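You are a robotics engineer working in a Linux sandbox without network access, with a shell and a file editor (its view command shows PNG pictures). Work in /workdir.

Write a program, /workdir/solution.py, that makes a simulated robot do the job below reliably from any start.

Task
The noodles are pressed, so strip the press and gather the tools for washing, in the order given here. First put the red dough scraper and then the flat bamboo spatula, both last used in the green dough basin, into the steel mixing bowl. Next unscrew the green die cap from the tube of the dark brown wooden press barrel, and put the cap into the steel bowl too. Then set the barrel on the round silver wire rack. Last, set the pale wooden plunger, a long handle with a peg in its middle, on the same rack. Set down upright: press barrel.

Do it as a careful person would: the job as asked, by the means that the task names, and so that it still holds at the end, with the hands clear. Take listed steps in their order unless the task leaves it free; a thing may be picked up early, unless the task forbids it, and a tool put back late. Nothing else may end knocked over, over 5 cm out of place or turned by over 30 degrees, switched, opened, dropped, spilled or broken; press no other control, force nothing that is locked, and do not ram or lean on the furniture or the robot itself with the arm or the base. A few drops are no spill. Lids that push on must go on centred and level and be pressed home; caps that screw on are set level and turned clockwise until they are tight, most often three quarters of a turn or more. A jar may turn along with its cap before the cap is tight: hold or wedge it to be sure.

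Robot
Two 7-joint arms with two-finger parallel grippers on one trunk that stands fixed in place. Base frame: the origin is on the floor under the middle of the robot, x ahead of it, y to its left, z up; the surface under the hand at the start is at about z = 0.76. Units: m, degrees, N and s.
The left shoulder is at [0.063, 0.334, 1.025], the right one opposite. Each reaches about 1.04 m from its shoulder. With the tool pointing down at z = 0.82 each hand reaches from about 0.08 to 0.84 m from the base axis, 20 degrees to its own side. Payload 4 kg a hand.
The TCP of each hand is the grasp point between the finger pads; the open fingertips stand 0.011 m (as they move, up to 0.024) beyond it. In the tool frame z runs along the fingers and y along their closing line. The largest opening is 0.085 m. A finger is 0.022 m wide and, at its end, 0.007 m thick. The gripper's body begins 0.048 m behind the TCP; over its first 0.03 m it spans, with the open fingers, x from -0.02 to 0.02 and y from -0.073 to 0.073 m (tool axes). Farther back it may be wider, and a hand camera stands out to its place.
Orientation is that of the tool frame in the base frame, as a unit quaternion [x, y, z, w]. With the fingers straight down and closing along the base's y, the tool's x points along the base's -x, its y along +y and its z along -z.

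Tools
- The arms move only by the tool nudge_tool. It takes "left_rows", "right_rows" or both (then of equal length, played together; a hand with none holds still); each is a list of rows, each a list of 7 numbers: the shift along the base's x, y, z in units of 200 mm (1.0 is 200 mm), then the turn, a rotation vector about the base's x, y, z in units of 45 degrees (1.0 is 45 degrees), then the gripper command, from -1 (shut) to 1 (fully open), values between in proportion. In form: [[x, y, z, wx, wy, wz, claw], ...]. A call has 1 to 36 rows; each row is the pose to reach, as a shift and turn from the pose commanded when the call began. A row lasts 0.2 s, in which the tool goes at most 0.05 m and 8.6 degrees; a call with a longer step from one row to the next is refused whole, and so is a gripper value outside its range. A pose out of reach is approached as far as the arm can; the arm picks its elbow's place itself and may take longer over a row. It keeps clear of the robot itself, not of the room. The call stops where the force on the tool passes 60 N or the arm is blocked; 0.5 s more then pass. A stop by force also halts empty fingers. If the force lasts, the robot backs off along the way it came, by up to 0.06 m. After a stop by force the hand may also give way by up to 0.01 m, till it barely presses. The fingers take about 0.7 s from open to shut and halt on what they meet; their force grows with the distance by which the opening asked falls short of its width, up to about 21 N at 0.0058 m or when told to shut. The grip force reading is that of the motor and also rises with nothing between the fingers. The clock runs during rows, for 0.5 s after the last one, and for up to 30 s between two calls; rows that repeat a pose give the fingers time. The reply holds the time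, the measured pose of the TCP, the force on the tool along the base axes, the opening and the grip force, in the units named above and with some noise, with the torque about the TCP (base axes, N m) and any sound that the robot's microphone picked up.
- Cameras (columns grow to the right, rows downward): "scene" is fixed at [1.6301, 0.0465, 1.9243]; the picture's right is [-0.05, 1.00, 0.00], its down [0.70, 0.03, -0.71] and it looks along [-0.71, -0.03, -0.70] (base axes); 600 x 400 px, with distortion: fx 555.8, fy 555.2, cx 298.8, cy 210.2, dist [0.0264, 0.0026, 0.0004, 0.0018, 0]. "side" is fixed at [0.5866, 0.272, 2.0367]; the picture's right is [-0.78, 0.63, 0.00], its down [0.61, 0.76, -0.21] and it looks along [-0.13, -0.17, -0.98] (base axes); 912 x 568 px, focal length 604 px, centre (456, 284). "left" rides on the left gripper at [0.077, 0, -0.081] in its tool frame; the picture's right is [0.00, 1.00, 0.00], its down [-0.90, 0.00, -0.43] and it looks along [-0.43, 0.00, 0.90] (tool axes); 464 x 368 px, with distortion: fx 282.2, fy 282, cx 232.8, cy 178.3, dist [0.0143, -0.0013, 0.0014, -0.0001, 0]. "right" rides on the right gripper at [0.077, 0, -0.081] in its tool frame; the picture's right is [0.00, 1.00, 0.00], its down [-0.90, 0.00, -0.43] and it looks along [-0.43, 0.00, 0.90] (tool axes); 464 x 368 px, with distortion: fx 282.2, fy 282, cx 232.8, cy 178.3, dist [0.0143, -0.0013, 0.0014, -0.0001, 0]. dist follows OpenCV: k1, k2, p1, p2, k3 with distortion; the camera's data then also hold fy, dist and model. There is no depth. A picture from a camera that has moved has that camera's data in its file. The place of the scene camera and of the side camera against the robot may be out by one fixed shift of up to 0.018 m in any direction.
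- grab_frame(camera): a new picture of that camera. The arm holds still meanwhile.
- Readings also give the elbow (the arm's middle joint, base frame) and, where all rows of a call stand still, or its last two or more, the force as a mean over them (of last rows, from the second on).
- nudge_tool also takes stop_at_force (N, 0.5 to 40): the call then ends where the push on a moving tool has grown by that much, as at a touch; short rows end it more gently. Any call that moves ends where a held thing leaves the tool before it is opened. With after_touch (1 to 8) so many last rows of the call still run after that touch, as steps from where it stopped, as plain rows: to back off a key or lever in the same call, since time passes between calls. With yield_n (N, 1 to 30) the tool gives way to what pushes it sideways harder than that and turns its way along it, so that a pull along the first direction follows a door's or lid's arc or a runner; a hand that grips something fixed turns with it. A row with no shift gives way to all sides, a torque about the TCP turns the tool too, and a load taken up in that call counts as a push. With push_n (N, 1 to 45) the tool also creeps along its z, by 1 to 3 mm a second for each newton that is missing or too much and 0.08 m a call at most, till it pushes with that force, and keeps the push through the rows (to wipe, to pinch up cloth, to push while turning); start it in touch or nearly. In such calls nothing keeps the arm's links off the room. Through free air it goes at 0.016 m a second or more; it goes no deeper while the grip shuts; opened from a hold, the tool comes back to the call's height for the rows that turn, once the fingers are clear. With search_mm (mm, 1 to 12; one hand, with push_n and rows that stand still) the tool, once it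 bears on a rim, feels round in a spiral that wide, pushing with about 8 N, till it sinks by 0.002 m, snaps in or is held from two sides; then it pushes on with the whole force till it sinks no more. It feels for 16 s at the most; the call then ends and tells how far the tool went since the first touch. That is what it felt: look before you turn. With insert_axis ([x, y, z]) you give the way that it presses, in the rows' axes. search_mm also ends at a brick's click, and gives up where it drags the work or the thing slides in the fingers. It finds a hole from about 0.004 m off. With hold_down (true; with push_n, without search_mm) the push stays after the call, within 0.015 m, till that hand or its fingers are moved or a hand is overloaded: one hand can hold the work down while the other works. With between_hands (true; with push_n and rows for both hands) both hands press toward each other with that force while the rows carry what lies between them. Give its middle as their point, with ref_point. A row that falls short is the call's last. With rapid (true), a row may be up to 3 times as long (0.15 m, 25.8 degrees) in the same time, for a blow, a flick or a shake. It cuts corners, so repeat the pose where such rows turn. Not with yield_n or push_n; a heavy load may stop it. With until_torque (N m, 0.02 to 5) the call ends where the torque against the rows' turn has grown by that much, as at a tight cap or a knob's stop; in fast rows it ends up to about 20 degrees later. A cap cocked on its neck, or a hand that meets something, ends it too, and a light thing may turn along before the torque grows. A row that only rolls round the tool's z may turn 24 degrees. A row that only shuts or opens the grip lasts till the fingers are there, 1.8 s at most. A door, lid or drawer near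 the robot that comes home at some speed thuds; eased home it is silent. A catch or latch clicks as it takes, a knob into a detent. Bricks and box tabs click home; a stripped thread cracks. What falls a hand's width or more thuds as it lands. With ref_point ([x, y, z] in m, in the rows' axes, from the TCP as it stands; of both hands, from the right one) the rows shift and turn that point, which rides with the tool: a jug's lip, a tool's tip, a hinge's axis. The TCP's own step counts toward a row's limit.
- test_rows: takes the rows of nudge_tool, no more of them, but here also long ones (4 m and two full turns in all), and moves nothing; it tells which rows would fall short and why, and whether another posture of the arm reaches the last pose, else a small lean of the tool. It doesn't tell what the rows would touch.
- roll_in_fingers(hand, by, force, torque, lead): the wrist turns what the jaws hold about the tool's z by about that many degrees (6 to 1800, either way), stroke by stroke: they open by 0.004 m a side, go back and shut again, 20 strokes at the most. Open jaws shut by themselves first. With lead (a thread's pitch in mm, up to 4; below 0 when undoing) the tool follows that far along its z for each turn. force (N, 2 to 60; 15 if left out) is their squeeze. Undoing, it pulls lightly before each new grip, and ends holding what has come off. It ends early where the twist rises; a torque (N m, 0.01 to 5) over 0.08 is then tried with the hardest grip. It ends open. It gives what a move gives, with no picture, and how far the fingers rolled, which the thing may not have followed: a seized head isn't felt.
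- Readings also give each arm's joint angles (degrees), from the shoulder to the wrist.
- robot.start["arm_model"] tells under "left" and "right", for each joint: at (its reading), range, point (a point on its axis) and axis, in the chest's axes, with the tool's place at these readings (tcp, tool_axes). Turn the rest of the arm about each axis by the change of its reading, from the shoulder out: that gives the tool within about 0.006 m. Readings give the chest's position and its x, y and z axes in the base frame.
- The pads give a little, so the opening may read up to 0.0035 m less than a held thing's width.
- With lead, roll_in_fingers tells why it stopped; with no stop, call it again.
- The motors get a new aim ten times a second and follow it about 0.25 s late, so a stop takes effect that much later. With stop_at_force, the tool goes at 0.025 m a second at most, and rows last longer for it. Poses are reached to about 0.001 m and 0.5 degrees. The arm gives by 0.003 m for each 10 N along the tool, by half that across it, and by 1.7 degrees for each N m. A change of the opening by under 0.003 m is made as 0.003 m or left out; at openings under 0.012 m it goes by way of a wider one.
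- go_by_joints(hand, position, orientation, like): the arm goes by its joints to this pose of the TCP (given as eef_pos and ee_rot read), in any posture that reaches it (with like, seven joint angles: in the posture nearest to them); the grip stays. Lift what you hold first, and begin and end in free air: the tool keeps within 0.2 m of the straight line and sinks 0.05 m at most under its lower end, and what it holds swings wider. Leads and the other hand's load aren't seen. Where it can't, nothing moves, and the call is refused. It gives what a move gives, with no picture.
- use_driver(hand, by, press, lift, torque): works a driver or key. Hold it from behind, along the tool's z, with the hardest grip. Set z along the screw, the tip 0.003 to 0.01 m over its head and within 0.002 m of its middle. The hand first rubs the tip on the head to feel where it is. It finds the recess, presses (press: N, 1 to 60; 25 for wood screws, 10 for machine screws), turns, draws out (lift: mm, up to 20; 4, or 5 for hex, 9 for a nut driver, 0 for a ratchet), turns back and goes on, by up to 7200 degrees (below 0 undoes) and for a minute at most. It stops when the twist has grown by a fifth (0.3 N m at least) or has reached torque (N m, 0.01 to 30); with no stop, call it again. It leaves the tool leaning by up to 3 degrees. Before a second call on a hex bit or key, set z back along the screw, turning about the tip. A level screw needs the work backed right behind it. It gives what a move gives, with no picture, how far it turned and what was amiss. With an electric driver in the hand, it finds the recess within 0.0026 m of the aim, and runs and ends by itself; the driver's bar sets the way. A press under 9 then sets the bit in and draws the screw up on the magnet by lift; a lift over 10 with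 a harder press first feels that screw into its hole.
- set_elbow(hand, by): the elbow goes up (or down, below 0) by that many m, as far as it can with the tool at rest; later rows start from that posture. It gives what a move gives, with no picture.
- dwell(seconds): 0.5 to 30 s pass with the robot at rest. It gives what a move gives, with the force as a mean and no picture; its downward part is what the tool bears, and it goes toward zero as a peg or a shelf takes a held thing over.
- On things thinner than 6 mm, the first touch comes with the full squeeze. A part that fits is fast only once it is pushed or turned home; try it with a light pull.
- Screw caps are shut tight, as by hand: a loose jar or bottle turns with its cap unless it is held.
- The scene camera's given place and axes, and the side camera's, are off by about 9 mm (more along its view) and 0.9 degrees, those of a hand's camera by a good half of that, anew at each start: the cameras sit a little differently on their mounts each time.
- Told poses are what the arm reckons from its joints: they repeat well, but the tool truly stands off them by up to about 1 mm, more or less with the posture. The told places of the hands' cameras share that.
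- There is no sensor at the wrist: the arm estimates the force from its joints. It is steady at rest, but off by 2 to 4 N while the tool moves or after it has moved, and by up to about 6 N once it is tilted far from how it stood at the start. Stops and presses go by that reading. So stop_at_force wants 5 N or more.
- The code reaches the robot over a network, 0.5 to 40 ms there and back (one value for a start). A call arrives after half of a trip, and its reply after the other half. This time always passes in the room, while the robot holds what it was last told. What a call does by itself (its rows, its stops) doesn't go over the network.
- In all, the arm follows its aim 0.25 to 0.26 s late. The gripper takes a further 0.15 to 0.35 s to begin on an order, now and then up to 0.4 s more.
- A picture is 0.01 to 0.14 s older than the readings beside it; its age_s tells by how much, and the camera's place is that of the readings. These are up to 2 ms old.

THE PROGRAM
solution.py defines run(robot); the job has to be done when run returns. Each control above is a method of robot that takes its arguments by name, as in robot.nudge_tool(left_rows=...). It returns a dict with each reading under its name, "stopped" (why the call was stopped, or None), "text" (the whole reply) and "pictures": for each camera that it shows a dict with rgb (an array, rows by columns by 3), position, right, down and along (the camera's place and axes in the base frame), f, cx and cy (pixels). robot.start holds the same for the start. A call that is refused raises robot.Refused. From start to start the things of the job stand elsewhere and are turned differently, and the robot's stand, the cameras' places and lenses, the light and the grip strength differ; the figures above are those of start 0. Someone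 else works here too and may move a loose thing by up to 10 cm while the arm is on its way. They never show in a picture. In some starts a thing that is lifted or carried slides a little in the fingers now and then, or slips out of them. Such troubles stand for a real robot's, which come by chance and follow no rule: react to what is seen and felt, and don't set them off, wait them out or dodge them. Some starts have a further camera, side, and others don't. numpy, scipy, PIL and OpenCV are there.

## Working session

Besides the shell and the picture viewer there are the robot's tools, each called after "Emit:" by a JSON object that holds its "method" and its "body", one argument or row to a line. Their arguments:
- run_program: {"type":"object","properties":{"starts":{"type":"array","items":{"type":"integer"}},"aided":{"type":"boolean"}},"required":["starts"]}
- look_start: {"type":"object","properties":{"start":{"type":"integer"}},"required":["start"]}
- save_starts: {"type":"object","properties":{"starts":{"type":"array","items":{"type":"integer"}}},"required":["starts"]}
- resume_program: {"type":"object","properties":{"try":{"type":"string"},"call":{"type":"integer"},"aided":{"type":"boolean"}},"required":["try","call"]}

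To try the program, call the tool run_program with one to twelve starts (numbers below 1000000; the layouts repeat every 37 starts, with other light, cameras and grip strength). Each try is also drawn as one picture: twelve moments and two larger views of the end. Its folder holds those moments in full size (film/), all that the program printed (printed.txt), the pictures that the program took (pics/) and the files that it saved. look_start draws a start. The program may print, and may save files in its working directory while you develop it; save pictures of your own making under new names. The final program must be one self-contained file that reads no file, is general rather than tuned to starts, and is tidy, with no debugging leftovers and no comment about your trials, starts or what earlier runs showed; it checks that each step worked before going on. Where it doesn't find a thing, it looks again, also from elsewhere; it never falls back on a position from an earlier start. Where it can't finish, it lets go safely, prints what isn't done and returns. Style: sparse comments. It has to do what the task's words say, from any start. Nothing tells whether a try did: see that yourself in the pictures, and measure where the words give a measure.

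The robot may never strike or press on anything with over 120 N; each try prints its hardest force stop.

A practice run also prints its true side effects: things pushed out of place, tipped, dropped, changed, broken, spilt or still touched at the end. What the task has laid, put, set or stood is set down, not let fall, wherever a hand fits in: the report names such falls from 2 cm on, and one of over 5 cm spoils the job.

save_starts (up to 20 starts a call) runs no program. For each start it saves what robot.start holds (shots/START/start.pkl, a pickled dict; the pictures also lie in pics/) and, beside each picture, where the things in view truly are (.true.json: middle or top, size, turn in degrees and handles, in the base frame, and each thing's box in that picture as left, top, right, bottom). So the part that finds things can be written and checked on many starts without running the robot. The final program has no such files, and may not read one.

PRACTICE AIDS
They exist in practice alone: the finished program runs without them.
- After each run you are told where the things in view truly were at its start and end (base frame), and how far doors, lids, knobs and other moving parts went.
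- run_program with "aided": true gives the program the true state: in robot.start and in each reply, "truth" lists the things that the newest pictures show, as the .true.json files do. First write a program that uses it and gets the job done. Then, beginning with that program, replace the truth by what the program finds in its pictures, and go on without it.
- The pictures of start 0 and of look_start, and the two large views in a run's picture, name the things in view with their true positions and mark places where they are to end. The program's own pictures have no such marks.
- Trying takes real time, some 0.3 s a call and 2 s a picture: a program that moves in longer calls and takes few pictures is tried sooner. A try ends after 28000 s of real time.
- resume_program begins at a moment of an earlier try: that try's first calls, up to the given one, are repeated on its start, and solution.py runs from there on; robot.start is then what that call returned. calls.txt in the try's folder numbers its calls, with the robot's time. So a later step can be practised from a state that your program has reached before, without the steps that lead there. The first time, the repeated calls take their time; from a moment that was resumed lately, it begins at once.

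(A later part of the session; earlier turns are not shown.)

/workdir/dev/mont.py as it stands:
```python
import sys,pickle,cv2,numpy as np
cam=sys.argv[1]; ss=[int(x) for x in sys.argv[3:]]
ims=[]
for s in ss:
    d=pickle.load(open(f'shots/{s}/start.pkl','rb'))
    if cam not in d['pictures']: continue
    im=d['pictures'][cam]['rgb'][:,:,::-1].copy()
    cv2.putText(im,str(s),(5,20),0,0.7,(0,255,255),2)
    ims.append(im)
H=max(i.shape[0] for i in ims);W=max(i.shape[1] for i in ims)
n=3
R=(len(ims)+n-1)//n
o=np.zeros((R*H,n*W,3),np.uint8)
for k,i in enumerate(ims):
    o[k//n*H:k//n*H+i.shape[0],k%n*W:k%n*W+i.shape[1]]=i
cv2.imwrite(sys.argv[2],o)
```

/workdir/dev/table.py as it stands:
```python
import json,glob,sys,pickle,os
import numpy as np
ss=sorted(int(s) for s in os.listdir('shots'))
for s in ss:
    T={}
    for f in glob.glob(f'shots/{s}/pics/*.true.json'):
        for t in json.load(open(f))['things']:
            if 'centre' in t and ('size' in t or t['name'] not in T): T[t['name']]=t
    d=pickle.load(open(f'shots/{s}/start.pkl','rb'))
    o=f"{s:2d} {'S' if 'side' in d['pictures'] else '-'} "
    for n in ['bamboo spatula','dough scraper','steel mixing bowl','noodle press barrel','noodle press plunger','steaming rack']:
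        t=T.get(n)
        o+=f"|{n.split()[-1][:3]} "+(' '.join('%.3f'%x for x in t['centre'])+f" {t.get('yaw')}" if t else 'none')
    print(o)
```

View /workdir/dev/m1.png

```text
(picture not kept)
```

```bash
cd /workdir
cat > dev/base0.py <<'E'
import math, pickle, json, os, sys
import numpy as np, cv2
from scipy.spatial.transform import Rotation as Rot

DOWN = np.diag([-1.0, 1.0, -1.0])
def rz(d): return Rot.from_euler('z', d, degrees=True).as_matrix()
def ry(d): return Rot.from_euler('y', d, degrees=True).as_matrix()
def tool(yaw, lean=0.0):
    return rz(yaw) @ ry(lean) @ DOWN

class Bot:
    def __init__(s, robot):
        s.r = robot; s.st = robot.start; s.n = 0
        s.claw = {h: min(1.0, robot.start[h + '_gripper_width'] / 0.085 * 2 - 1) for h in ('left', 'right')}
        s.log = []
    def pos(s, h): return np.array(s.st[h + '_eef_pos'])
    def rot(s, h): return Rot.from_quat(s.st[h + '_ee_rot']).as_matrix()
    def show(s, h, tag=''):
        st = s.st
        print(tag, 't', st['t'], h, st[h + '_eef_pos'], st[h + '_ee_rot'], 'F', st[h + '_force'], 'T', st[h + '_torque'], 'w', st[h + '_gripper_width'], 'g', st[h + '_grip_force'], 'q', st[h + '_joint angles'], 'stop', st['stopped'], list(st.get('pictures', {})))
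    def move(s, h, p=None, R=None, width=None, step=0.04, turn=7.5, hold=0, **kw):
        p0, R0 = s.pos(h), s.rot(h)
        p = p0 if p is None else np.asarray(p, float)
        R = R0 if R is None else R
        if width is not None: s.claw[h] = float(np.clip(width / 0.085 * 2 - 1, -1, 1))
        d = p - p0; w = Rot.from_matrix(R @ R0.T).as_rotvec(degrees=True)
        n = max(1, math.ceil(max(np.linalg.norm(d) / step, np.linalg.norm(w) / turn)))
        rows = [[*(d * k / n / 0.2), *(w * k / n / 45), s.claw[h]] for k in range(1, n + 1)]
        rows += [rows[-1]] * hold
        rows = [[float(x) for x in r] for r in rows]
        if len(rows) > 36:
            s.move(h, p0 + d / 2, Rot.from_rotvec(w / 2, degrees=True).as_matrix() @ R0, None, step, turn, 0, **kw)
            if s.st['stopped']: return s.st
            return s.move(h, p, R, None, step, turn, hold, **kw)
        s.st = s.r.nudge_tool(**{h + '_rows': rows}, **kw)
        return s.st
    def snap(s, cam, tag=''):
        st = s.r.grab_frame(camera=cam)
        s.log.append((tag, cam, st))
        pickle.dump(s.log, open('log.pkl', 'wb'))
        return st
def truth(st):
    T = {}
    tr = st.get('truth')
    if isinstance(tr, dict): tr = tr.get('things', tr)
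    for t in tr or []:
        if 'centre' in t: T[t['name']] = t
    return T
E
cat > dev/e1.py <<'E'
def run(robot):
    b = Bot(robot)
    print(os.getcwd(), os.listdir('.'), sys.version)
    print(robot.start.get('truth'))
    print([a for a in dir(robot) if not a.startswith('_')])
    b.move('left', [0.40, 0.49, 1.12], tool(0)); b.show('left')
    print(b.st['text'])
    st = b.snap('left'); print(st['text']); print(st.keys())
    b.move('left', [0.48, 0.538, 0.96], tool(38)); b.show('left'); b.snap('left')
    b.move('left', [0.46, 0.52, 0.96], tool(128)); b.show('left'); b.snap('left')
    b.move('left', [0.33, 0.461, 0.97], tool(99)); b.show('left'); b.snap('left')
    b.move('left', [0.39, 0.15, 1.05], tool(90)); b.show('left'); b.snap('left')
    b.move('left', [0.39, 0.4, 1.15], tool(90)); b.show('left')
    b.move('right', [0.487, -0.154, 0.93], tool(26)); b.show('right'); b.snap('right')
    b.move('right', [0.487, -0.154, 0.93], tool(116)); b.show('right'); b.snap('right')
    b.move('right', [0.52, -0.22, 0.93], tool(116, -35)); b.show('right'); b.snap('right')
    b.move('right', [0.55, -0.45, 1.05], tool(116)); b.show('right'); b.snap('right')
    b.move('right', [0.6, -0.2, 1.05], tool(200)); b.show('right')
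    b.move('right', [0.80, -0.06, 0.92], tool(200, 60)); b.show('right'); b.snap('right')
E
cat dev/base0.py dev/e1.py > solution.py
```

```text
(no output)
```

Emit:
{"method": "run_program", "body": {
  "starts": [0],
  "aided": true
}}

```text
start 0: the program ran to its end; ended at 23 s after 22 calls; force stops 0; side effects: none; picture: runs/003_start0/film.png
truly, at the start (base frame, m): dough scraper middle [0.48, 0.538, 0.86], turned -142.0 degrees; steel mixing bowl middle [0.39, 0.15, 0.822], turned -90.0 degrees; bamboo spatula middle [0.307, 0.461, 0.855], turned 99.0 degrees; noodle press barrel middle [0.487, -0.154, 0.807], turned -154.0 degrees; die cap middle [0.487, -0.154, 0.851], turned -154.0 degrees; steaming rack top [0.55, -0.45, 0.81], turned -90.0 degrees; noodle press plunger middle [0.935, -0.013, 0.817], turned -118.0 degrees; steaming rack middle [0.55, -0.45, 0.786], turned -90.0 degrees
truly, at the end (base frame, m): dough scraper middle [0.48, 0.538, 0.86], turned -142.0 degrees; steel mixing bowl middle [0.39, 0.15, 0.822], turned -90.0 degrees; bamboo spatula middle [0.307, 0.461, 0.855], turned 99.0 degrees; noodle press barrel middle [0.487, -0.154, 0.807], turned -154.0 degrees; die cap middle [0.487, -0.154, 0.851], turned -154.0 degrees; steaming rack top [0.55, -0.45, 0.81], turned -90.0 degrees; noodle press plunger middle [0.935, -0.013, 0.817], turned -118.0 degrees; steaming rack middle [0.55, -0.45, 0.786], turned -90.0 degrees; dough basin middle [0.4, 0.493, 0.835], turned -90.0 degrees; cassava dough middle [0.397, 0.486, 0.809]
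]
right_force: [-0.5, -0.1, 1.3]
right_torque: [-0.12, 0.03, 0.11]
right_gripper_width: 0.0852
right_grip_force: 0.0
right_joint angles: [-14.6, 15.3, -48.4, 82.4, 11.4, 87.3, 146.6]
right_elbow: [0.1609, -0.3641, 1.4319]
left joints allow a turn about the tool's z of: [20.0, -360.0]
chest position: [-0.0001, 0.0, 1.0248]
chest axes: [[1.0, 0.0, -0.0001], [0.0, 1.0, 0.0], [0.0001, 0.0, 1.0]]
taken
dict_keys(['stopped', 'text', 'taken', 'truth', 'pictures'])
 t 7.0 left [0.4798, 0.5372, 0.9592] [-0.326, 0.945, 0.001, -0.004] F [-2.9, -1.9, -1.3] T [0.21, -0.3, 0.03] w 0.0852 g 0.1 q [-64.5, 46.1, -72.8, 87.4, 44.2, 80.1, 130.5] stop None []
 t 10.0 left [0.4605, 0.5195, 0.9603] [0.9, -0.437, -0.003, 0.0] F [-0.4, -1.2, -1.2] T [0.13, 0.18, 0.05] w 0.0852 g 0.1 q [-58.6, 32.4, -52.2, 92.7, 27.2, 68.8, 52.2] stop None []
 t 11.4 left [0.3292, 0.4618, 0.97] [0.759, -0.651, 0.003, 0.0] F [-2.1, 0.2, -1.2] T [0.07, -0.21, -0.04] w 0.0852 g 0.2 q [-89.0, 16.9, -75.6, 115.8, 18.5, 61.0, 86.0] stop None []
 t 13.9 left [0.3905, 0.1488, 1.0495] [0.708, -0.706, -0.002, 0.0] F [-0.3, 0.7, -0.8] T [-0.03, 0.02, 0.08] w 0.0852 g 0.0 q [-19.2, 21.4, -66.4, 93.1, 19.9, 79.0, 40.1] stop None []
 t 15.9 left [0.3893, 0.401, 1.1509] [-0.706, 0.708, -0.002, -0.001] F [-0.1, 0.6, -1.0] T [-0.08, 0.1, 0.03] w 0.0852 g 0.1 q [-74.2, 13.9, -78.4, 82.6, 13.5, 94.3, 87.2] stop None []
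 t 17.6 right [0.4869, -0.1532, 0.9298] [-0.225, 0.974, -0.002, 0.002] F [-1.1, -0.6, -0.2] T [0.03, -0.21, 0.04] w 0.0852 g 0.1 q [-6.9, 35.3, -47.3, 92.5, 28.3, 64.7, 158.6] stop None []
 t 19.9 right [0.4869, -0.1546, 0.9306] [-0.643, 0.766, 0.001, 0.0] F [-0.2, -1.5, -0.1] T [0.27, -0.04, 0.0] w 0.0852 g 0.1 q [-11.9, 82.0, -118.2, 92.2, 79.7, 117.4, 175.1] stop None []
 t 20.7 right [0.4865, -0.1547, 0.9295] [-0.646, 0.763, 0.0, 0.0] F [-0.2, -1.2, -0.2] T [0.29, 0.0, -0.01] w 0.0852 g 0.0 q [-11.8, 82.0, -118.1, 92.3, 79.7, 117.4, 175.5] stop None []
 t 21.4 right [0.4854, -0.1571, 0.9306] [-0.646, 0.763, 0.0, 0.0] F [0.6, -1.2, -0.4] T [0.19, 0.1, 0.06] w 0.0852 g 0.0 q [-12.2, 81.9, -118.2, 92.7, 79.4, 117.4, 175.5] stop None []
 t 22.2 right [0.4843, -0.1572, 0.9306] [-0.646, 0.763, 0.0, 0.0] F [0.5, -1.6, 0.1] T [0.26, 0.13, 0.02] w 0.0852 g 0.1 q [-12.2, 81.9, -118.2, 92.9, 79.3, 117.4, 175.3] stop None []
 t 22.9 right [0.4842, -0.156, 0.9306] [-0.649, 0.76, -0.003, 0.004] F [0.6, -1.8, 0.5] T [0.37, 0.07, 0.07] w 0.0852 g 0.1 q [-12.2, 81.8, -118.2, 93.3, 79.6, 117.2, 175.4] stop None []
```

```bash
cd /workdir; ls runs runs/003_start0 runs/003_start0/pics; cat runs/003_start0/calls.txt | cut -c1-200| head -8; head -c 2500 runs/003_start0/printed.txt | cut -c1-600
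cat > dev/mlog.py <<'E'
import sys,glob,cv2,numpy as np
d=sys.argv[1]; n=int(sys.argv[2]); sc=float(sys.argv[3]); pats=sys.argv[4:] or ['*']
fs=sorted(f for p in pats for f in glob.glob(d+'/pics/'+p+'.png') if not f.split('/')[-1].startswith('000'))
ims=[]
for f in fs:
    im=cv2.imread(f); im=cv2.resize(im,None,fx=sc,fy=sc,interpolation=cv2.INTER_CUBIC if sc>1 else cv2.INTER_AREA)
    cv2.putText(im,f.split('/')[-1][:-4],(5,20),0,0.6,(0,255,255),2); ims.append(im)
H=max(i.shape[0] for i in ims);W=max(i.shape[1] for i in ims)
R=(len(ims)+n-1)//n
o=np.zeros((R*H,n*W,3),np.uint8)
for k,i in enumerate(ims): o[k//n*H:k//n*H+i.shape[0],k%n*W:k%n*W+i.shape[1]]=i
cv2.imwrite('/workdir/dev/m1.png',o)
E
python3 dev/mlog.py runs/003_start0 3 1.2
```

```text
runs:
003_start0

runs/003_start0:
calls.txt
film
film.png
log.pkl
pics
printed.txt
solution.py

runs/003_start0/pics:
000_left.json
000_left.png
000_right.json
000_right.png
000_scene.json
000_scene.png
000_side.json
000_side.png
003_left.json
003_left.png
005_left.json
005_left.png
007_left.json
007_left.png
010_left.json
010_left.png
012_left.json
012_left.png
016_right.json
016_right.png
018_right.json
018_right.png
020_right.json
020_right.png
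022_right.json
022_right.png
026_right.json
026_right.png
1 5.3 s nudge_tool
2 5.3 s grab_frame
3 7.0 s nudge_tool
4 7.0 s grab_frame
5 10.0 s nudge_tool
6 10.0 s grab_frame
7 11.4 s nudge_tool
8 11.5 s grab_frame
/workdir/runs/003_start0 ['.link', 'solution.py', 'printed.txt', 'pics'] 3.13.15 (main, Aug  5 2026, 12:25:43) [GCC 15.3.0]
[{'name': 'dough scraper', 'centre': [0.48, 0.538, 0.86], 'size': [0.072, 0.06, 0.03], 'yaw': -142.0, 'tilt': 0, 'foot_top_z': [0.844, 0.875]}, {'name': 'steel mixing bowl', 'centre': [0.39, 0.15, 0.822], 'size': [0.26, 0.256, 0.125], 'yaw': -90.0, 'tilt': 0, 'foot_top_z': [0.76, 0.885]}, {'name': 'bamboo spatula', 'centre': [0.307, 0.461, 0.855], 'size': [0.182, 0.022, 0.005], 'yaw': 99.0, 'tilt': 7, 'foot_top_z': [0.85, 0.859]}, {'name': 'noodle press barrel', 'centre': [0.487, -0.154, 0.807], 'size': [0.26, 0.07, 0.094], 'yaw': -154.0, 'tilt': 0, 'foot_top_z': [0.76, 0.854], 'handles': [[0.
['Refused', 'start']
 t 5.3 left [0.4, 0.4909, 1.1201] [0.0, 1.0, -0.003, 0.002] F [-2.5, -0.3, -1.6] T [-0.03, -0.47, 0.0] w 0.0852 g 0.1 q [-77.1, 37.4, -98.6, 82.1, 37.5, 101.3, 165.1] stop None []
t: 5.3
left_eef_pos: [0.4, 0.4909, 1.1201]
left_ee_rot: [0.0, 1.0, -0.003, 0.002]
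left_force: [-2.5, -0.3, -1.6]
left_torque: [-0.03, -0.47, 0.0]
left_gripper_width: 0.0852
left_grip_force: 0.1
left_joint angles: [-77.1, 37.4, -98.6, 82.1, 37.5, 101.3, 165.1]
left_elbow: [0.1041, 0.5769, 1.363]
right_eef_pos: [0.4206, -0.1862, 1.1092]
right_ee_rot: [0.001, 1.0, 0.001, 0.001]
right_force: [-0.5, -0.1, 1.3]
right_torque: [-0.12, 0.03, 0.11]
right_gripper_width: 0.0852
right_grip_force: 0.0
right_joint angles: [-14.6, 15.3, -48.4, 82.4, 11.4, 87.3, 146.6]
right_elbow: [0.1609, -0.3641, 1.4319]
left joints allow a turn about the tool's z of: [20.0, -360.0]
chest position: [-0.0001, 0.0, 1.0248]
chest axes: [[1.0, 0.0, -0.0001], [0.0, 1.0, 0.0], [0.0001, 0.0, 1.0]]
taken
dict_keys(['stopped', 'text', 'taken', 'truth', 'pictures'])
 t 7.0 left [0.4798, 0.5372, 0.9592] [-0.326, 0.945, 0.001, -0.004] F [-2.9, -1.9, -1.3] T [0.21, -0.
```

View /workdir/dev/m1.png

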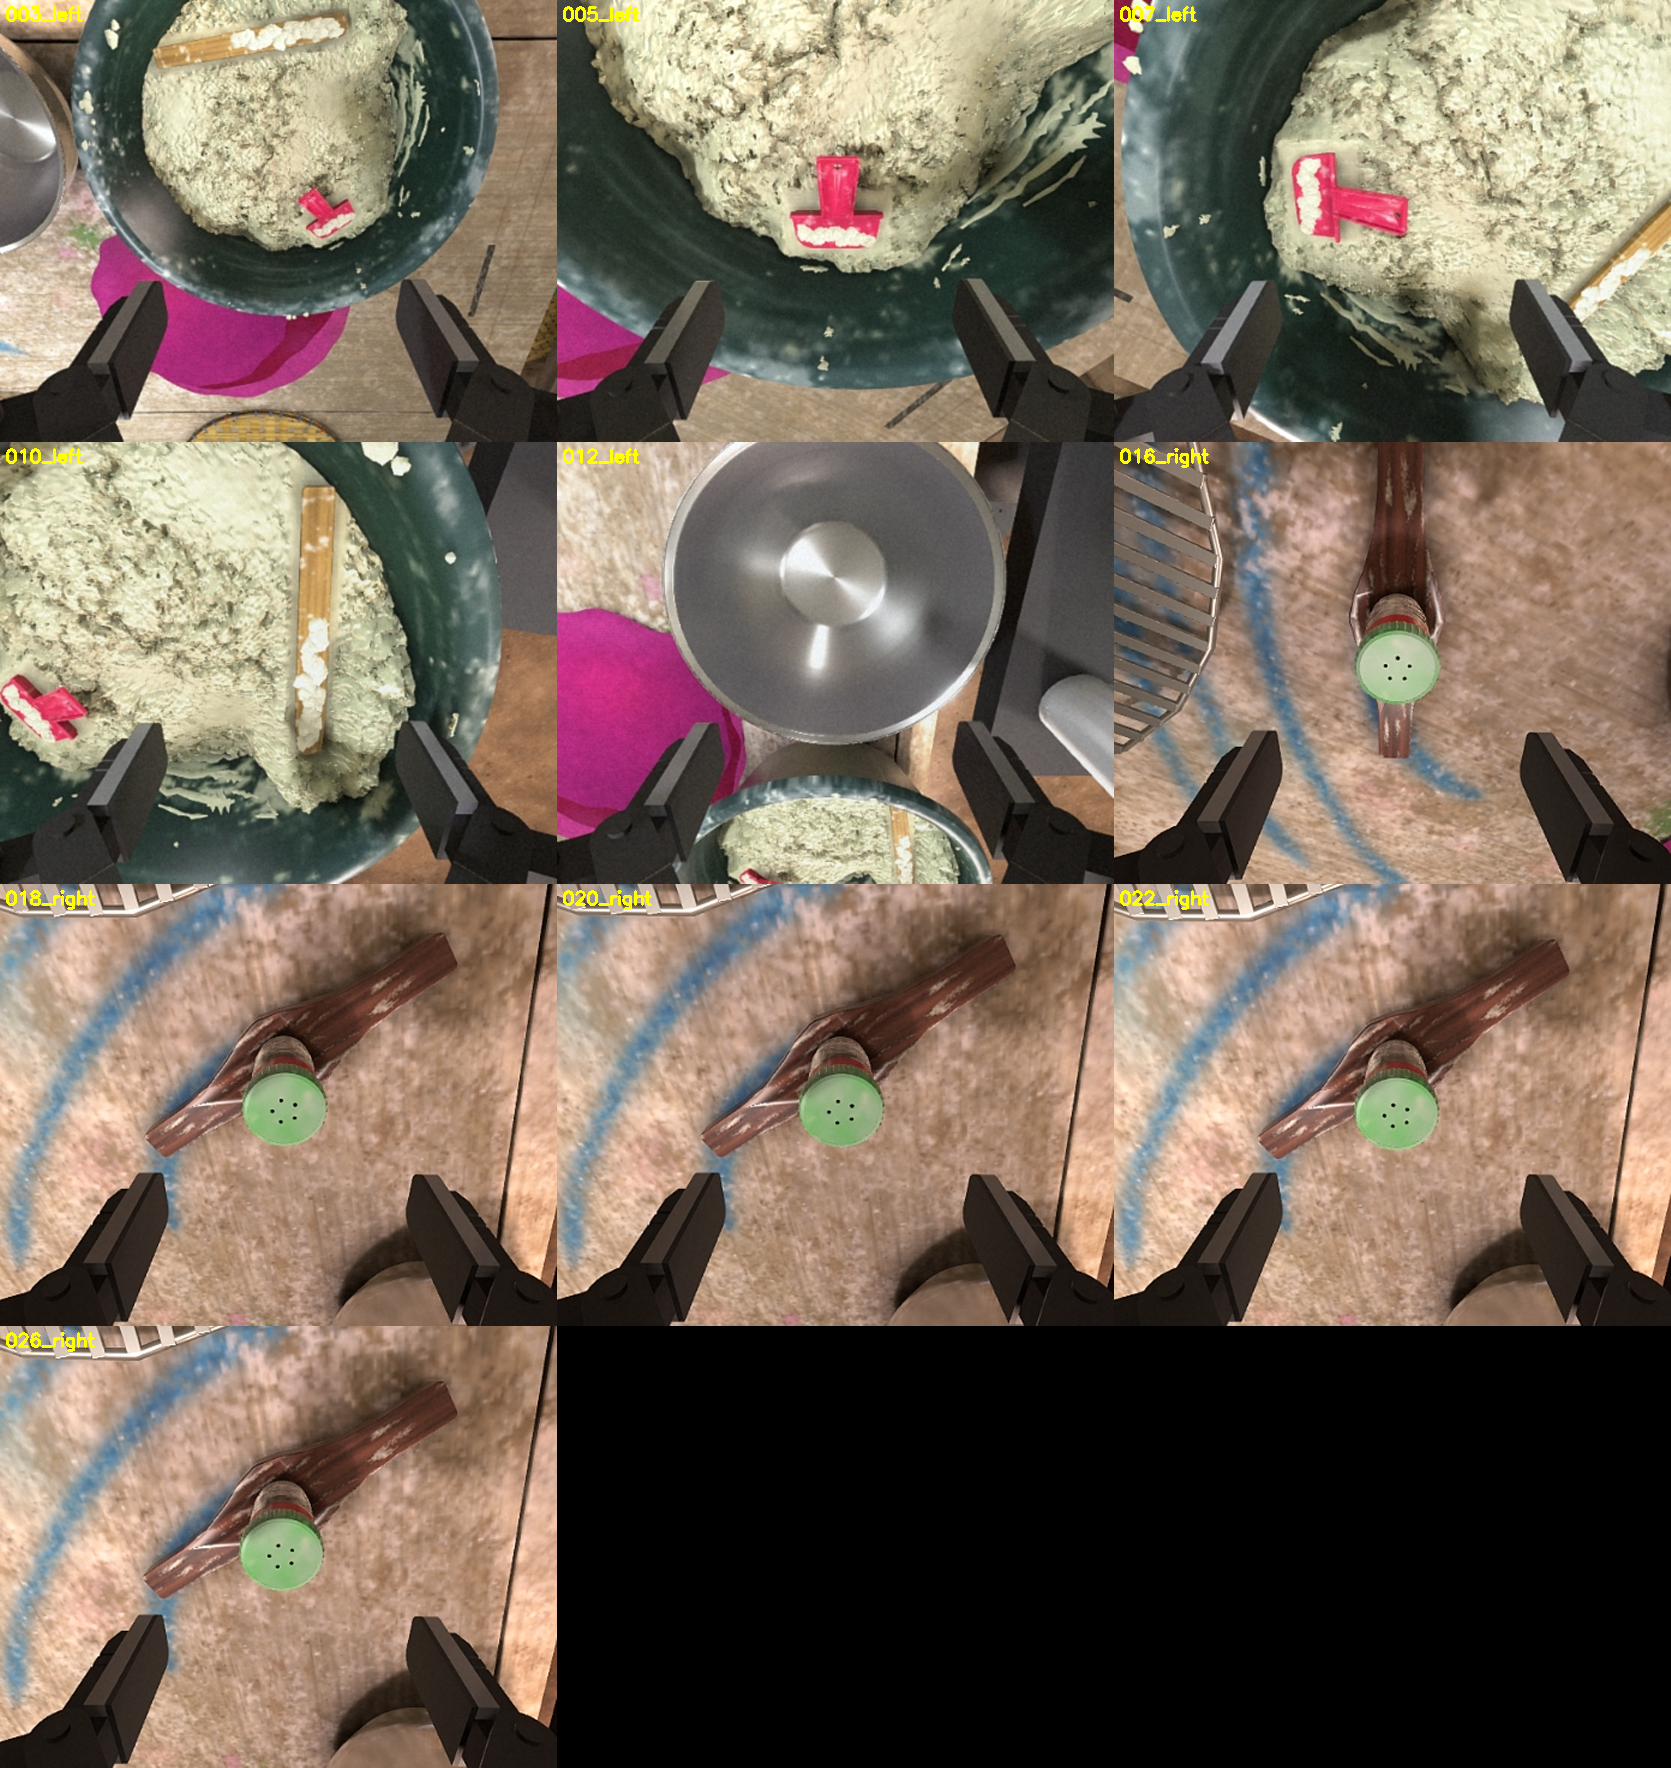

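```bash
cd /workdir; cat > dev/kin.py <<'E'
def skew_turn(axis, angle):
    x, y, z = axis
    k = np.array([[0, -z, y], [z, 0, -x], [-y, x, 0]])
    return np.eye(3) + math.sin(angle) * k + (1 - math.cos(angle)) * k @ k


class Chain:
    """Kinematics of one arm in the base frame; joint angles in degrees."""

    def __init__(self, start, hand):
        m = start['arm_model'][hand]
        origin, axes = np.array(start['chest position']), np.array(start['chest axes']).T
        self.at = np.array(m['at'])
        self.low, self.high = np.array(m['range']).T
        self.points = np.array(m['point']) @ axes.T + origin
        self.axes = np.array(m['axis']) @ axes.T
        self.axes /= np.linalg.norm(self.axes, axis=1)[:, None]
        self.tcp = axes @ m['tcp'] + origin
        self.turn = Rot.from_matrix(axes @ np.array(m['tool_axes']).T).as_matrix()

    def forward(self, q):
        R, t = np.eye(3), np.zeros(3)
        points, axes = [], []
        for p, a, d in zip(self.points, self.axes, np.radians(q - self.at)):
            points.append(R @ p + t)
            axes.append(R @ a)
            R = R @ skew_turn(a, d)
            t = points[-1] - R @ p
        return R @ self.tcp + t, R @ self.turn, np.array(points), np.array(axes)

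    def solve(self, p, R, q, steps=40):
        """Joint angles near q that reach the pose with the elbow high, or None."""
        q = np.array(q, float)
        for i in range(steps):
            tcp, turn, points, axes = self.forward(q)
            err = np.r_[p - tcp, 0.3 * cv2.Rodrigues(R @ turn.T)[0].ravel()]
            J = np.vstack([np.cross(axes, tcp - points).T, 0.3 * axes.T])
            inverse = J.T @ np.linalg.inv(J @ J.T + 1e-4 * np.eye(6))
            rise = np.r_[np.cross(axes[:3], points[3] - points[:3])[:, 2], np.zeros(4)]
            away = np.clip(self.low + 20 - q, 0, None) - np.clip(q - self.high + 20, 0, None)
            wish = (rise + 0.02 * away) * (i < steps - 8)
            dq = np.degrees(inverse @ err + wish - inverse @ (J @ wish))
            q = np.clip(q + dq * min(1, 20 / (np.abs(dq).max() + 1e-9)), self.low, self.high)
            if np.abs(dq).max() < 0.05:
                break
        return q if np.linalg.norm(err) < 0.002 else None

    def margin(self, q):
        return float(np.minimum(q - self.low, self.high - q).min())
E
cat > dev/t1.py <<'E'
exec(open('dev/base0.py').read()); exec(open('dev/kin.py').read())
import time
d=pickle.load(open('shots/0/start.pkl','rb'))
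for h in ['left','right']:
    c=Chain(d,h)
    print(h, c.forward(c.at)[0])
c=Chain(d,'right')
print(c.forward(np.array([-11.9, 82.0, -118.2, 92.2, 79.7, 117.4, 175.1]))[0])
for p,y,l in [([.487,-.154,.93],-90,0),([.487,-.154,.93],-180,0),([.6,-.154,.85],-180,0),([.996,-.03,.85],-162,60),([.996,-.03,.85],-162,65),([.996,-.03,.85],-162,70),([.996,-.03,.85],-162,75),([.44,.2,.78],-120,0),([.55,-.45,.9],-180,65),([.55,-.45,.9],-240,65),([.55,-.45,.9],-270,65),([.55,-.45,.9],-120,65),([.55,-.45,.9],-90,65)]:
    t=time.time(); q0=c.at.copy(); q0[6]+=y; q=c.solve(np.array(p),tool(y,l),q0); print(p,y,l,None if q is None else (q.round(),c.forward(q)[2][[3,5]].round(2).tolist()),round(time.time()-t,3))
print(tool(180,60))
E
python3 dev/t1.py
for s in $(seq 0 36); do python3 - <<E
import pickle
d=pickle.load(open('shots/$s/start.pkl','rb'))
print($s,d['left_eef_pos'],d['left_joint angles'],d['right_eef_pos'],d['right_joint angles'],d['pictures']['left']['f'],d['pictures']['right']['rgb'].shape[:2],d['pictures']['scene']['position'].round(1))
E
done | head -14
```

```text
left [0.35692416 0.1207286  1.1554    ]
right [ 0.4204628  -0.18608412  1.1093    ]
[ 0.48674292 -0.1546171   0.93020116]
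[0.487, -0.154, 0.93] -90 0 (array([ 14.,  28., -13.,  93.,   7.,  60.,  62.]), [[0.25, -0.29, 1.4], [0.49, -0.15, 1.24]]) 0.009
[0.487, -0.154, 0.93] -180 0 (array([ 14.,  28., -13.,  93.,   7.,  60., -28.]), [[0.25, -0.29, 1.4], [0.49, -0.15, 1.24]]) 0.007
[0.6, -0.154, 0.85] -180 0 (array([ 15.,  45.,  -6.,  76.,   5.,  59., -21.]), [[0.35, -0.26, 1.32], [0.6, -0.15, 1.16]]) 0.007
[0.996, -0.03, 0.85] -162 60 (array([ 14.,  81., -17.,  26.,  32.,  14., -16.]), [[0.46, -0.23, 1.09], [0.74, -0.11, 1.0]]) 0.009
[0.996, -0.03, 0.85] -162 65 (array([ 16.,  80.,  -8.,  34.,  54.,   3., -46.]), [[0.46, -0.22, 1.1], [0.73, -0.12, 0.98]]) 0.008
[0.996, -0.03, 0.85] -162 70 (array([ 22.,  80.,  14.,  38.,  26.,  -9., -39.]), [[0.45, -0.18, 1.1], [0.72, -0.12, 0.96]]) 0.007
[0.996, -0.03, 0.85] -162 75 (array([ 22.,  81.,  13.,  41.,   7., -17., -20.]), [[0.45, -0.18, 1.09], [0.71, -0.12, 0.93]]) 0.007
[0.44, 0.2, 0.78] -120 0 (array([52., 62., -5., 54.,  5., 64.,  3.]), [[0.29, -0.04, 1.23], [0.44, 0.2, 1.09]]) 0.008
[0.55, -0.45, 0.9] -180 65 (array([-34.,  41.,  -6., 145.,  27., -68.,   7.]), [[0.28, -0.49, 1.34], [0.27, -0.45, 1.03]]) 0.009
[0.55, -0.45, 0.9] -240 65 (array([  17.,   43.,   -3.,  121.,   94.,   65., -162.]), [[0.34, -0.25, 1.33], [0.41, -0.21, 1.03]]) 0.007
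[0.55, -0.45, 0.9] -270 65 (array([  18.,   52.,   -0.,   92.,   61.,   80., -145.]), [[0.38, -0.23, 1.28], [0.55, -0.17, 1.03]]) 0.007
[0.55, -0.45, 0.9] -120 65 (array([-49.,  51.,  -5.,  95., -61.,  75., 145.]), [[0.27, -0.58, 1.29], [0.41, -0.69, 1.03]]) 0.007
[0.55, -0.45, 0.9] -90 65 (array([-43.,  64.,  -8.,  62., -41., 100., 137.]), [[0.33, -0.59, 1.21], [0.55, -0.73, 1.03]]) 0.007
[[ 5.00000000e-01 -1.22464680e-16  8.66025404e-01]
 [-6.12323400e-17 -1.00000000e+00 -1.06057524e-16]
 [ 8.66025404e-01  0.00000000e+00 -5.00000000e-01]]
0 [0.357, 0.1208, 1.1555] [33.2, 6.8, -2.1, 79.2, 0.3, 94.0, 144.9] [0.4206, -0.1862, 1.1092] [-14.6, 15.3, -48.4, 82.3, 11.4, 87.3, 146.6] 282.2 (368, 464) [1.6 0.  1.9]
1 [0.4426, 0.1246, 1.1304] [9.7, 18.8, -27.9, 70.5, 8.8, 92.7, 144.2] [0.4291, -0.3338, 1.1348] [120.1, -32.8, 79.6, 83.8, 32.8, 100.8, 144.5] 282.2 (368, 464) [0.9 0.7 1.6]
2 [0.3633, 0.0968, 1.1436] [32.2, 9.6, -6.4, 78.0, 1.1, 92.4, 141.6] [0.3956, -0.2338, 1.1774] [-40.8, 19.1, -81.8, 75.5, 19.1, 101.0, 143.4] 282.2 (368, 464) [1.3 0.3 1.6]
3 [0.4455, 0.1128, 1.1116] [9.2, 20.5, -30.7, 72.2, 10.3, 90.0, 141.6] [0.3358, -0.1694, 1.1993] [27.1, 1.6, -3.0, 76.8, 0.1, 101.6, 149.8] 282.2 (368, 464) [1.2 0.1 1.8]
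4 [0.442, 0.1265, 1.0758] [5.8, 19.7, -32.0, 80.1, 10.4, 83.1, 142.4] [0.3181, -0.2011, 1.2008] [29.3, -2.7, 2.8, 80.7, 0.2, 102.0, 153.4] 282.2 (368, 464) [ 1.6 -0.4  2. ]
5 [0.4486, 0.0996, 1.1154] [16.0, 20.7, -22.6, 69.8, 7.8, 90.9, 142.8] [0.4317, -0.3294, 1.1272] [-53.1, 31.6, -92.5, 81.5, 32.0, 98.6, 145.6] 282.2 (368, 464) [0.9 0.9 2. ]
6 [0.3412, 0.1588, 1.1991] [19.3, 3.3, -12.8, 75.1, 0.8, 101.7, 148.0] [0.3977, -0.2319, 1.1214] [-43.2, 24.5, -88.6, 85.8, 24.6, 93.2, 136.1] 282.2 (368, 464) [ 1.6 -0.   1.5]
7 [0.4496, 0.0968, 1.1126] [16.7, 21.0, -22.0, 70.0, 7.7, 90.5, 142.6] [0.3907, -0.243, 1.1425] [-47.0, 20.7, -87.6, 83.4, 20.8, 95.2, 141.6] 282.2 (368, 464) [1.2 0.2 1.8]
8 [0.443, 0.1236, 1.1314] [11.2, 18.6, -25.6, 70.3, 7.9, 92.8, 144.8] [0.4052, -0.2176, 1.1046] [-35.6, 18.5, -72.9, 87.0, 17.7, 87.4, 142.8] 282.2 (368, 464) [1.1 0.3 1.9]
9 [0.3485, 0.1416, 1.1888] [31.8, 4.9, -1.3, 75.2, 0.1, 100.1, 146.9] [0.4111, -0.2054, 1.1303] [-29.5, 18.0, -68.0, 80.9, 16.7, 92.0, 143.1] 282.2 (368, 464) [ 1.4 -0.1  1.8]
10 [0.3702, 0.0684, 1.1405] [38.6, 12.6, -1.7, 74.8, 0.4, 92.6, 139.8] [0.4052, -0.2166, 1.1548] [-31.4, 15.8, -67.4, 77.8, 14.7, 95.7, 146.4] 282.2 (368, 464) [1.2 0.3 1.8]
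11 [0.4374, 0.1411, 1.1141] [2.1, 18.1, -35.3, 75.7, 10.3, 89.4, 143.9] [0.3949, -0.236, 1.1292] [-42.6, 16.0, -76.3, 85.0, 15.6, 91.0, 147.1] 282.2 (368, 464) [ 1.2 -0.4  1.7]
12 [0.4499, 0.0951, 1.1182] [17.0, 21.1, -22.0, 68.7, 7.7, 91.6, 142.5] [0.3139, -0.2066, 1.2046] [40.6, -3.8, 13.6, 81.0, 0.9, 102.7, 153.1] 282.2 (368, 464) [0.9 0.5 1.8]
13 [0.4474, 0.1053, 1.1094] [15.4, 20.0, -22.1, 71.9, 7.4, 89.4, 143.6] [0.3974, -0.2306, 1.1337] [-42.5, 22.6, -86.3, 83.5, 22.6, 94.4, 138.5] 282.2 (368, 464) [1.3 0.1 1.8]Exception ignored on flushing sys.stdout:
BrokenPipeError: [Errno 32] Broken pipe
Exception ignored on flushing sys.stdout:
BrokenPipeError: [Errno 32] Broken pipe
Exception ignored on flushing sys.stdout:
BrokenPipeError: [Errno 32] Broken pipe
Exception ignored on flushing sys.stdout:
BrokenPipeError: [Errno 32] Broken pipe
Exception ignored on flushing sys.stdout:
BrokenPipeError: [Errno 32] Broken pipe
Exception ignored on flushing sys.stdout:
BrokenPipeError: [Errno 32] Broken pipe
Exception ignored on flushing sys.stdout:
BrokenPipeError: [Errno 32] Broken pipe
Exception ignored on flushing sys.stdout:
BrokenPipeError: [Errno 32] Broken pipe
Exception ignored on flushing sys.stdout:
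BrokenPipeError: [Errno 32] Broken pipe
Exception ignored on flushing sys.stdout:
BrokenPipeError: [Errno 32] Broken pipe
Exception ignored on flushing sys.stdout:
BrokenPipeError: [Errno 32] Broken pipe
Exception ignored on flushing sys.stdout:
BrokenPipeError: [Errno 32] Broken pipe
Exception ignored on flushing sys.stdout:
BrokenPipeError: [Errno 32] Broken pipe
Exception ignored on flushing sys.stdout:
BrokenPipeError: [Errno 32] Broken pipe
Exception ignored on flushing sys.stdout:
BrokenPipeError: [Errno 32] Broken pipe
Exception ignored on flushing sys.stdout:
BrokenPipeError: [Errno 32] Broken pipe
Exception ignored on flushing sys.stdout:
BrokenPipeError: [Errno 32] Broken pipe
Exception ignored on flushing sys.stdout:
BrokenPipeError: [Errno 32] Broken pipe
Exception ignored on flushing sys.stdout:
BrokenPipeError: [Errno 32] Broken pipe
Exception ignored on flushing sys.stdout:
BrokenPipeError: [Errno 32] Broken pipe
Exception ignored on flushing sys.stdout:
BrokenPipeError: [Errno 32] Broken pipe
Exception ignored on flushing sys.stdout:
BrokenPipeError: [Errno 32] Broken pipe
Exception ignored on flushing sys.stdout:
BrokenPipeError: [Errno 32] Broken pipe
```

```bash
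cd /workdir
cat >> dev/base0.py <<'E'
def seed(c, h, p, yaw):
    sgn = 1 if h == 'right' else -1
    az = math.degrees(math.atan2(p[1] - c.points[1][1], p[0] - c.points[1][0]))
    q7 = (sgn * (yaw - az) + 0) % 360 - 180
    return np.array([sgn * az, 35, 0, 85, 0, 60, q7])
def jump(b, h, p, yaw, lean=0):
    c = Chain(b.r.start, h); p = np.array(p, float); R = tool(yaw, lean)
    q = c.solve(p, R, seed(c, h, p, yaw))
    b.st = b.r.go_by_joints(hand=h, position=p.tolist(), orientation=Rot.from_matrix(R).as_quat().tolist(), like=None if q is None else q.tolist())
    print('like', None if q is None else q.round())
    b.show(h)
E
cat > dev/e2.py <<'E'
def run(robot):
    b = Bot(robot)
    jump(b,'left',[0.40, 0.49, 1.12], 180, 0); b.snap('left')
    jump(b,'right',[0.55,-0.15,1.12],-180,10); b.snap('right')
    jump(b,'right',[0.55,-0.15,1.10],-90,10); b.snap('right')
    jump(b,'right',[0.52,-0.15,1.10],-10,0); b.snap('right')
    b.move('right',[0.50,-0.15,0.95],tool(-10,0)); b.snap('right')
    b.move('right',[0.50,-0.15,0.95],tool(-154,0)); b.snap('right')
    b.move('right',[0.46,-0.10,0.95],tool(-244,0)); b.show('right'); b.snap('right')
    b.move('right',[0.52,-0.2,0.95],tool(-244,-30)); b.show('right'); b.snap('right')
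    b.move('right',[0.52,-0.22,0.86],tool(-244,-40)); b.show('right'); b.snap('right')
    b.move('right',[0.52,-0.22,1.05],tool(-200,0)); b.show('right')
    b.move('right',[0.50,-0.45,1.1],tool(-180,25)); b.show('right'); b.snap('right')
    b.move('right',[0.60,-0.45,0.93],tool(-180,0)); b.show('right'); b.snap('right')
    b.move('right',[0.80,-0.10,1.1],tool(-160,50)); b.show('right'); b.snap('right')
    b.move('right',[0.87,-0.04,0.98],tool(-160,55)); b.show('right'); b.snap('right')
    b.move('right',[0.87,-0.04,0.88],tool(-160,65)); b.show('right'); b.snap('right')
    b.move('right',[0.6,-0.3,1.1],tool(-180,20)); b.show('right')
    b.move('left',[0.46, 0.52, 0.96], tool(128)); b.show('left'); b.snap('left')
    b.move('left',[0.49, 0.52, 0.93], tool(128,-15)); b.show('left'); b.snap('left')
    b.move('left',[0.47, 0.53, 0.93], tool(218)); b.show('left'); b.snap('left')
    b.move('left',[0.47, 0.53, 0.95], tool(40)); b.show('left'); b.snap('left')
    b.move('left',[0.32, 0.46, 0.97], tool(99)); b.show('left'); b.snap('left')
    b.move('left',[0.32, 0.46, 0.95], tool(189)); b.show('left'); b.snap('left')
    b.move('left',[0.39, 0.3, 1.1], tool(180)); b.show('left')
    b.move('left',[0.39, 0.15, 1.05], tool(180,10)); b.show('left'); b.snap('left')
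    b.move('left',[0.55, 0.05, 1.1], tool(90,0)); b.show('left'); b.snap('left')
    b.move('left',[0.55, 0.0, 1.0], tool(180,0)); b.show('left'); b.snap('left')
    b.move('left',[0.55, 0.0, 0.95], tool(20,0)); b.show('left'); b.snap('left')
    b.move('left',[0.55, 0.0, 1.1], tool(20,0)); b.show('left'); b.snap('left')
E
cat dev/base0.py dev/kin.py dev/e2.py > solution.py
```

```text
(no output)
```

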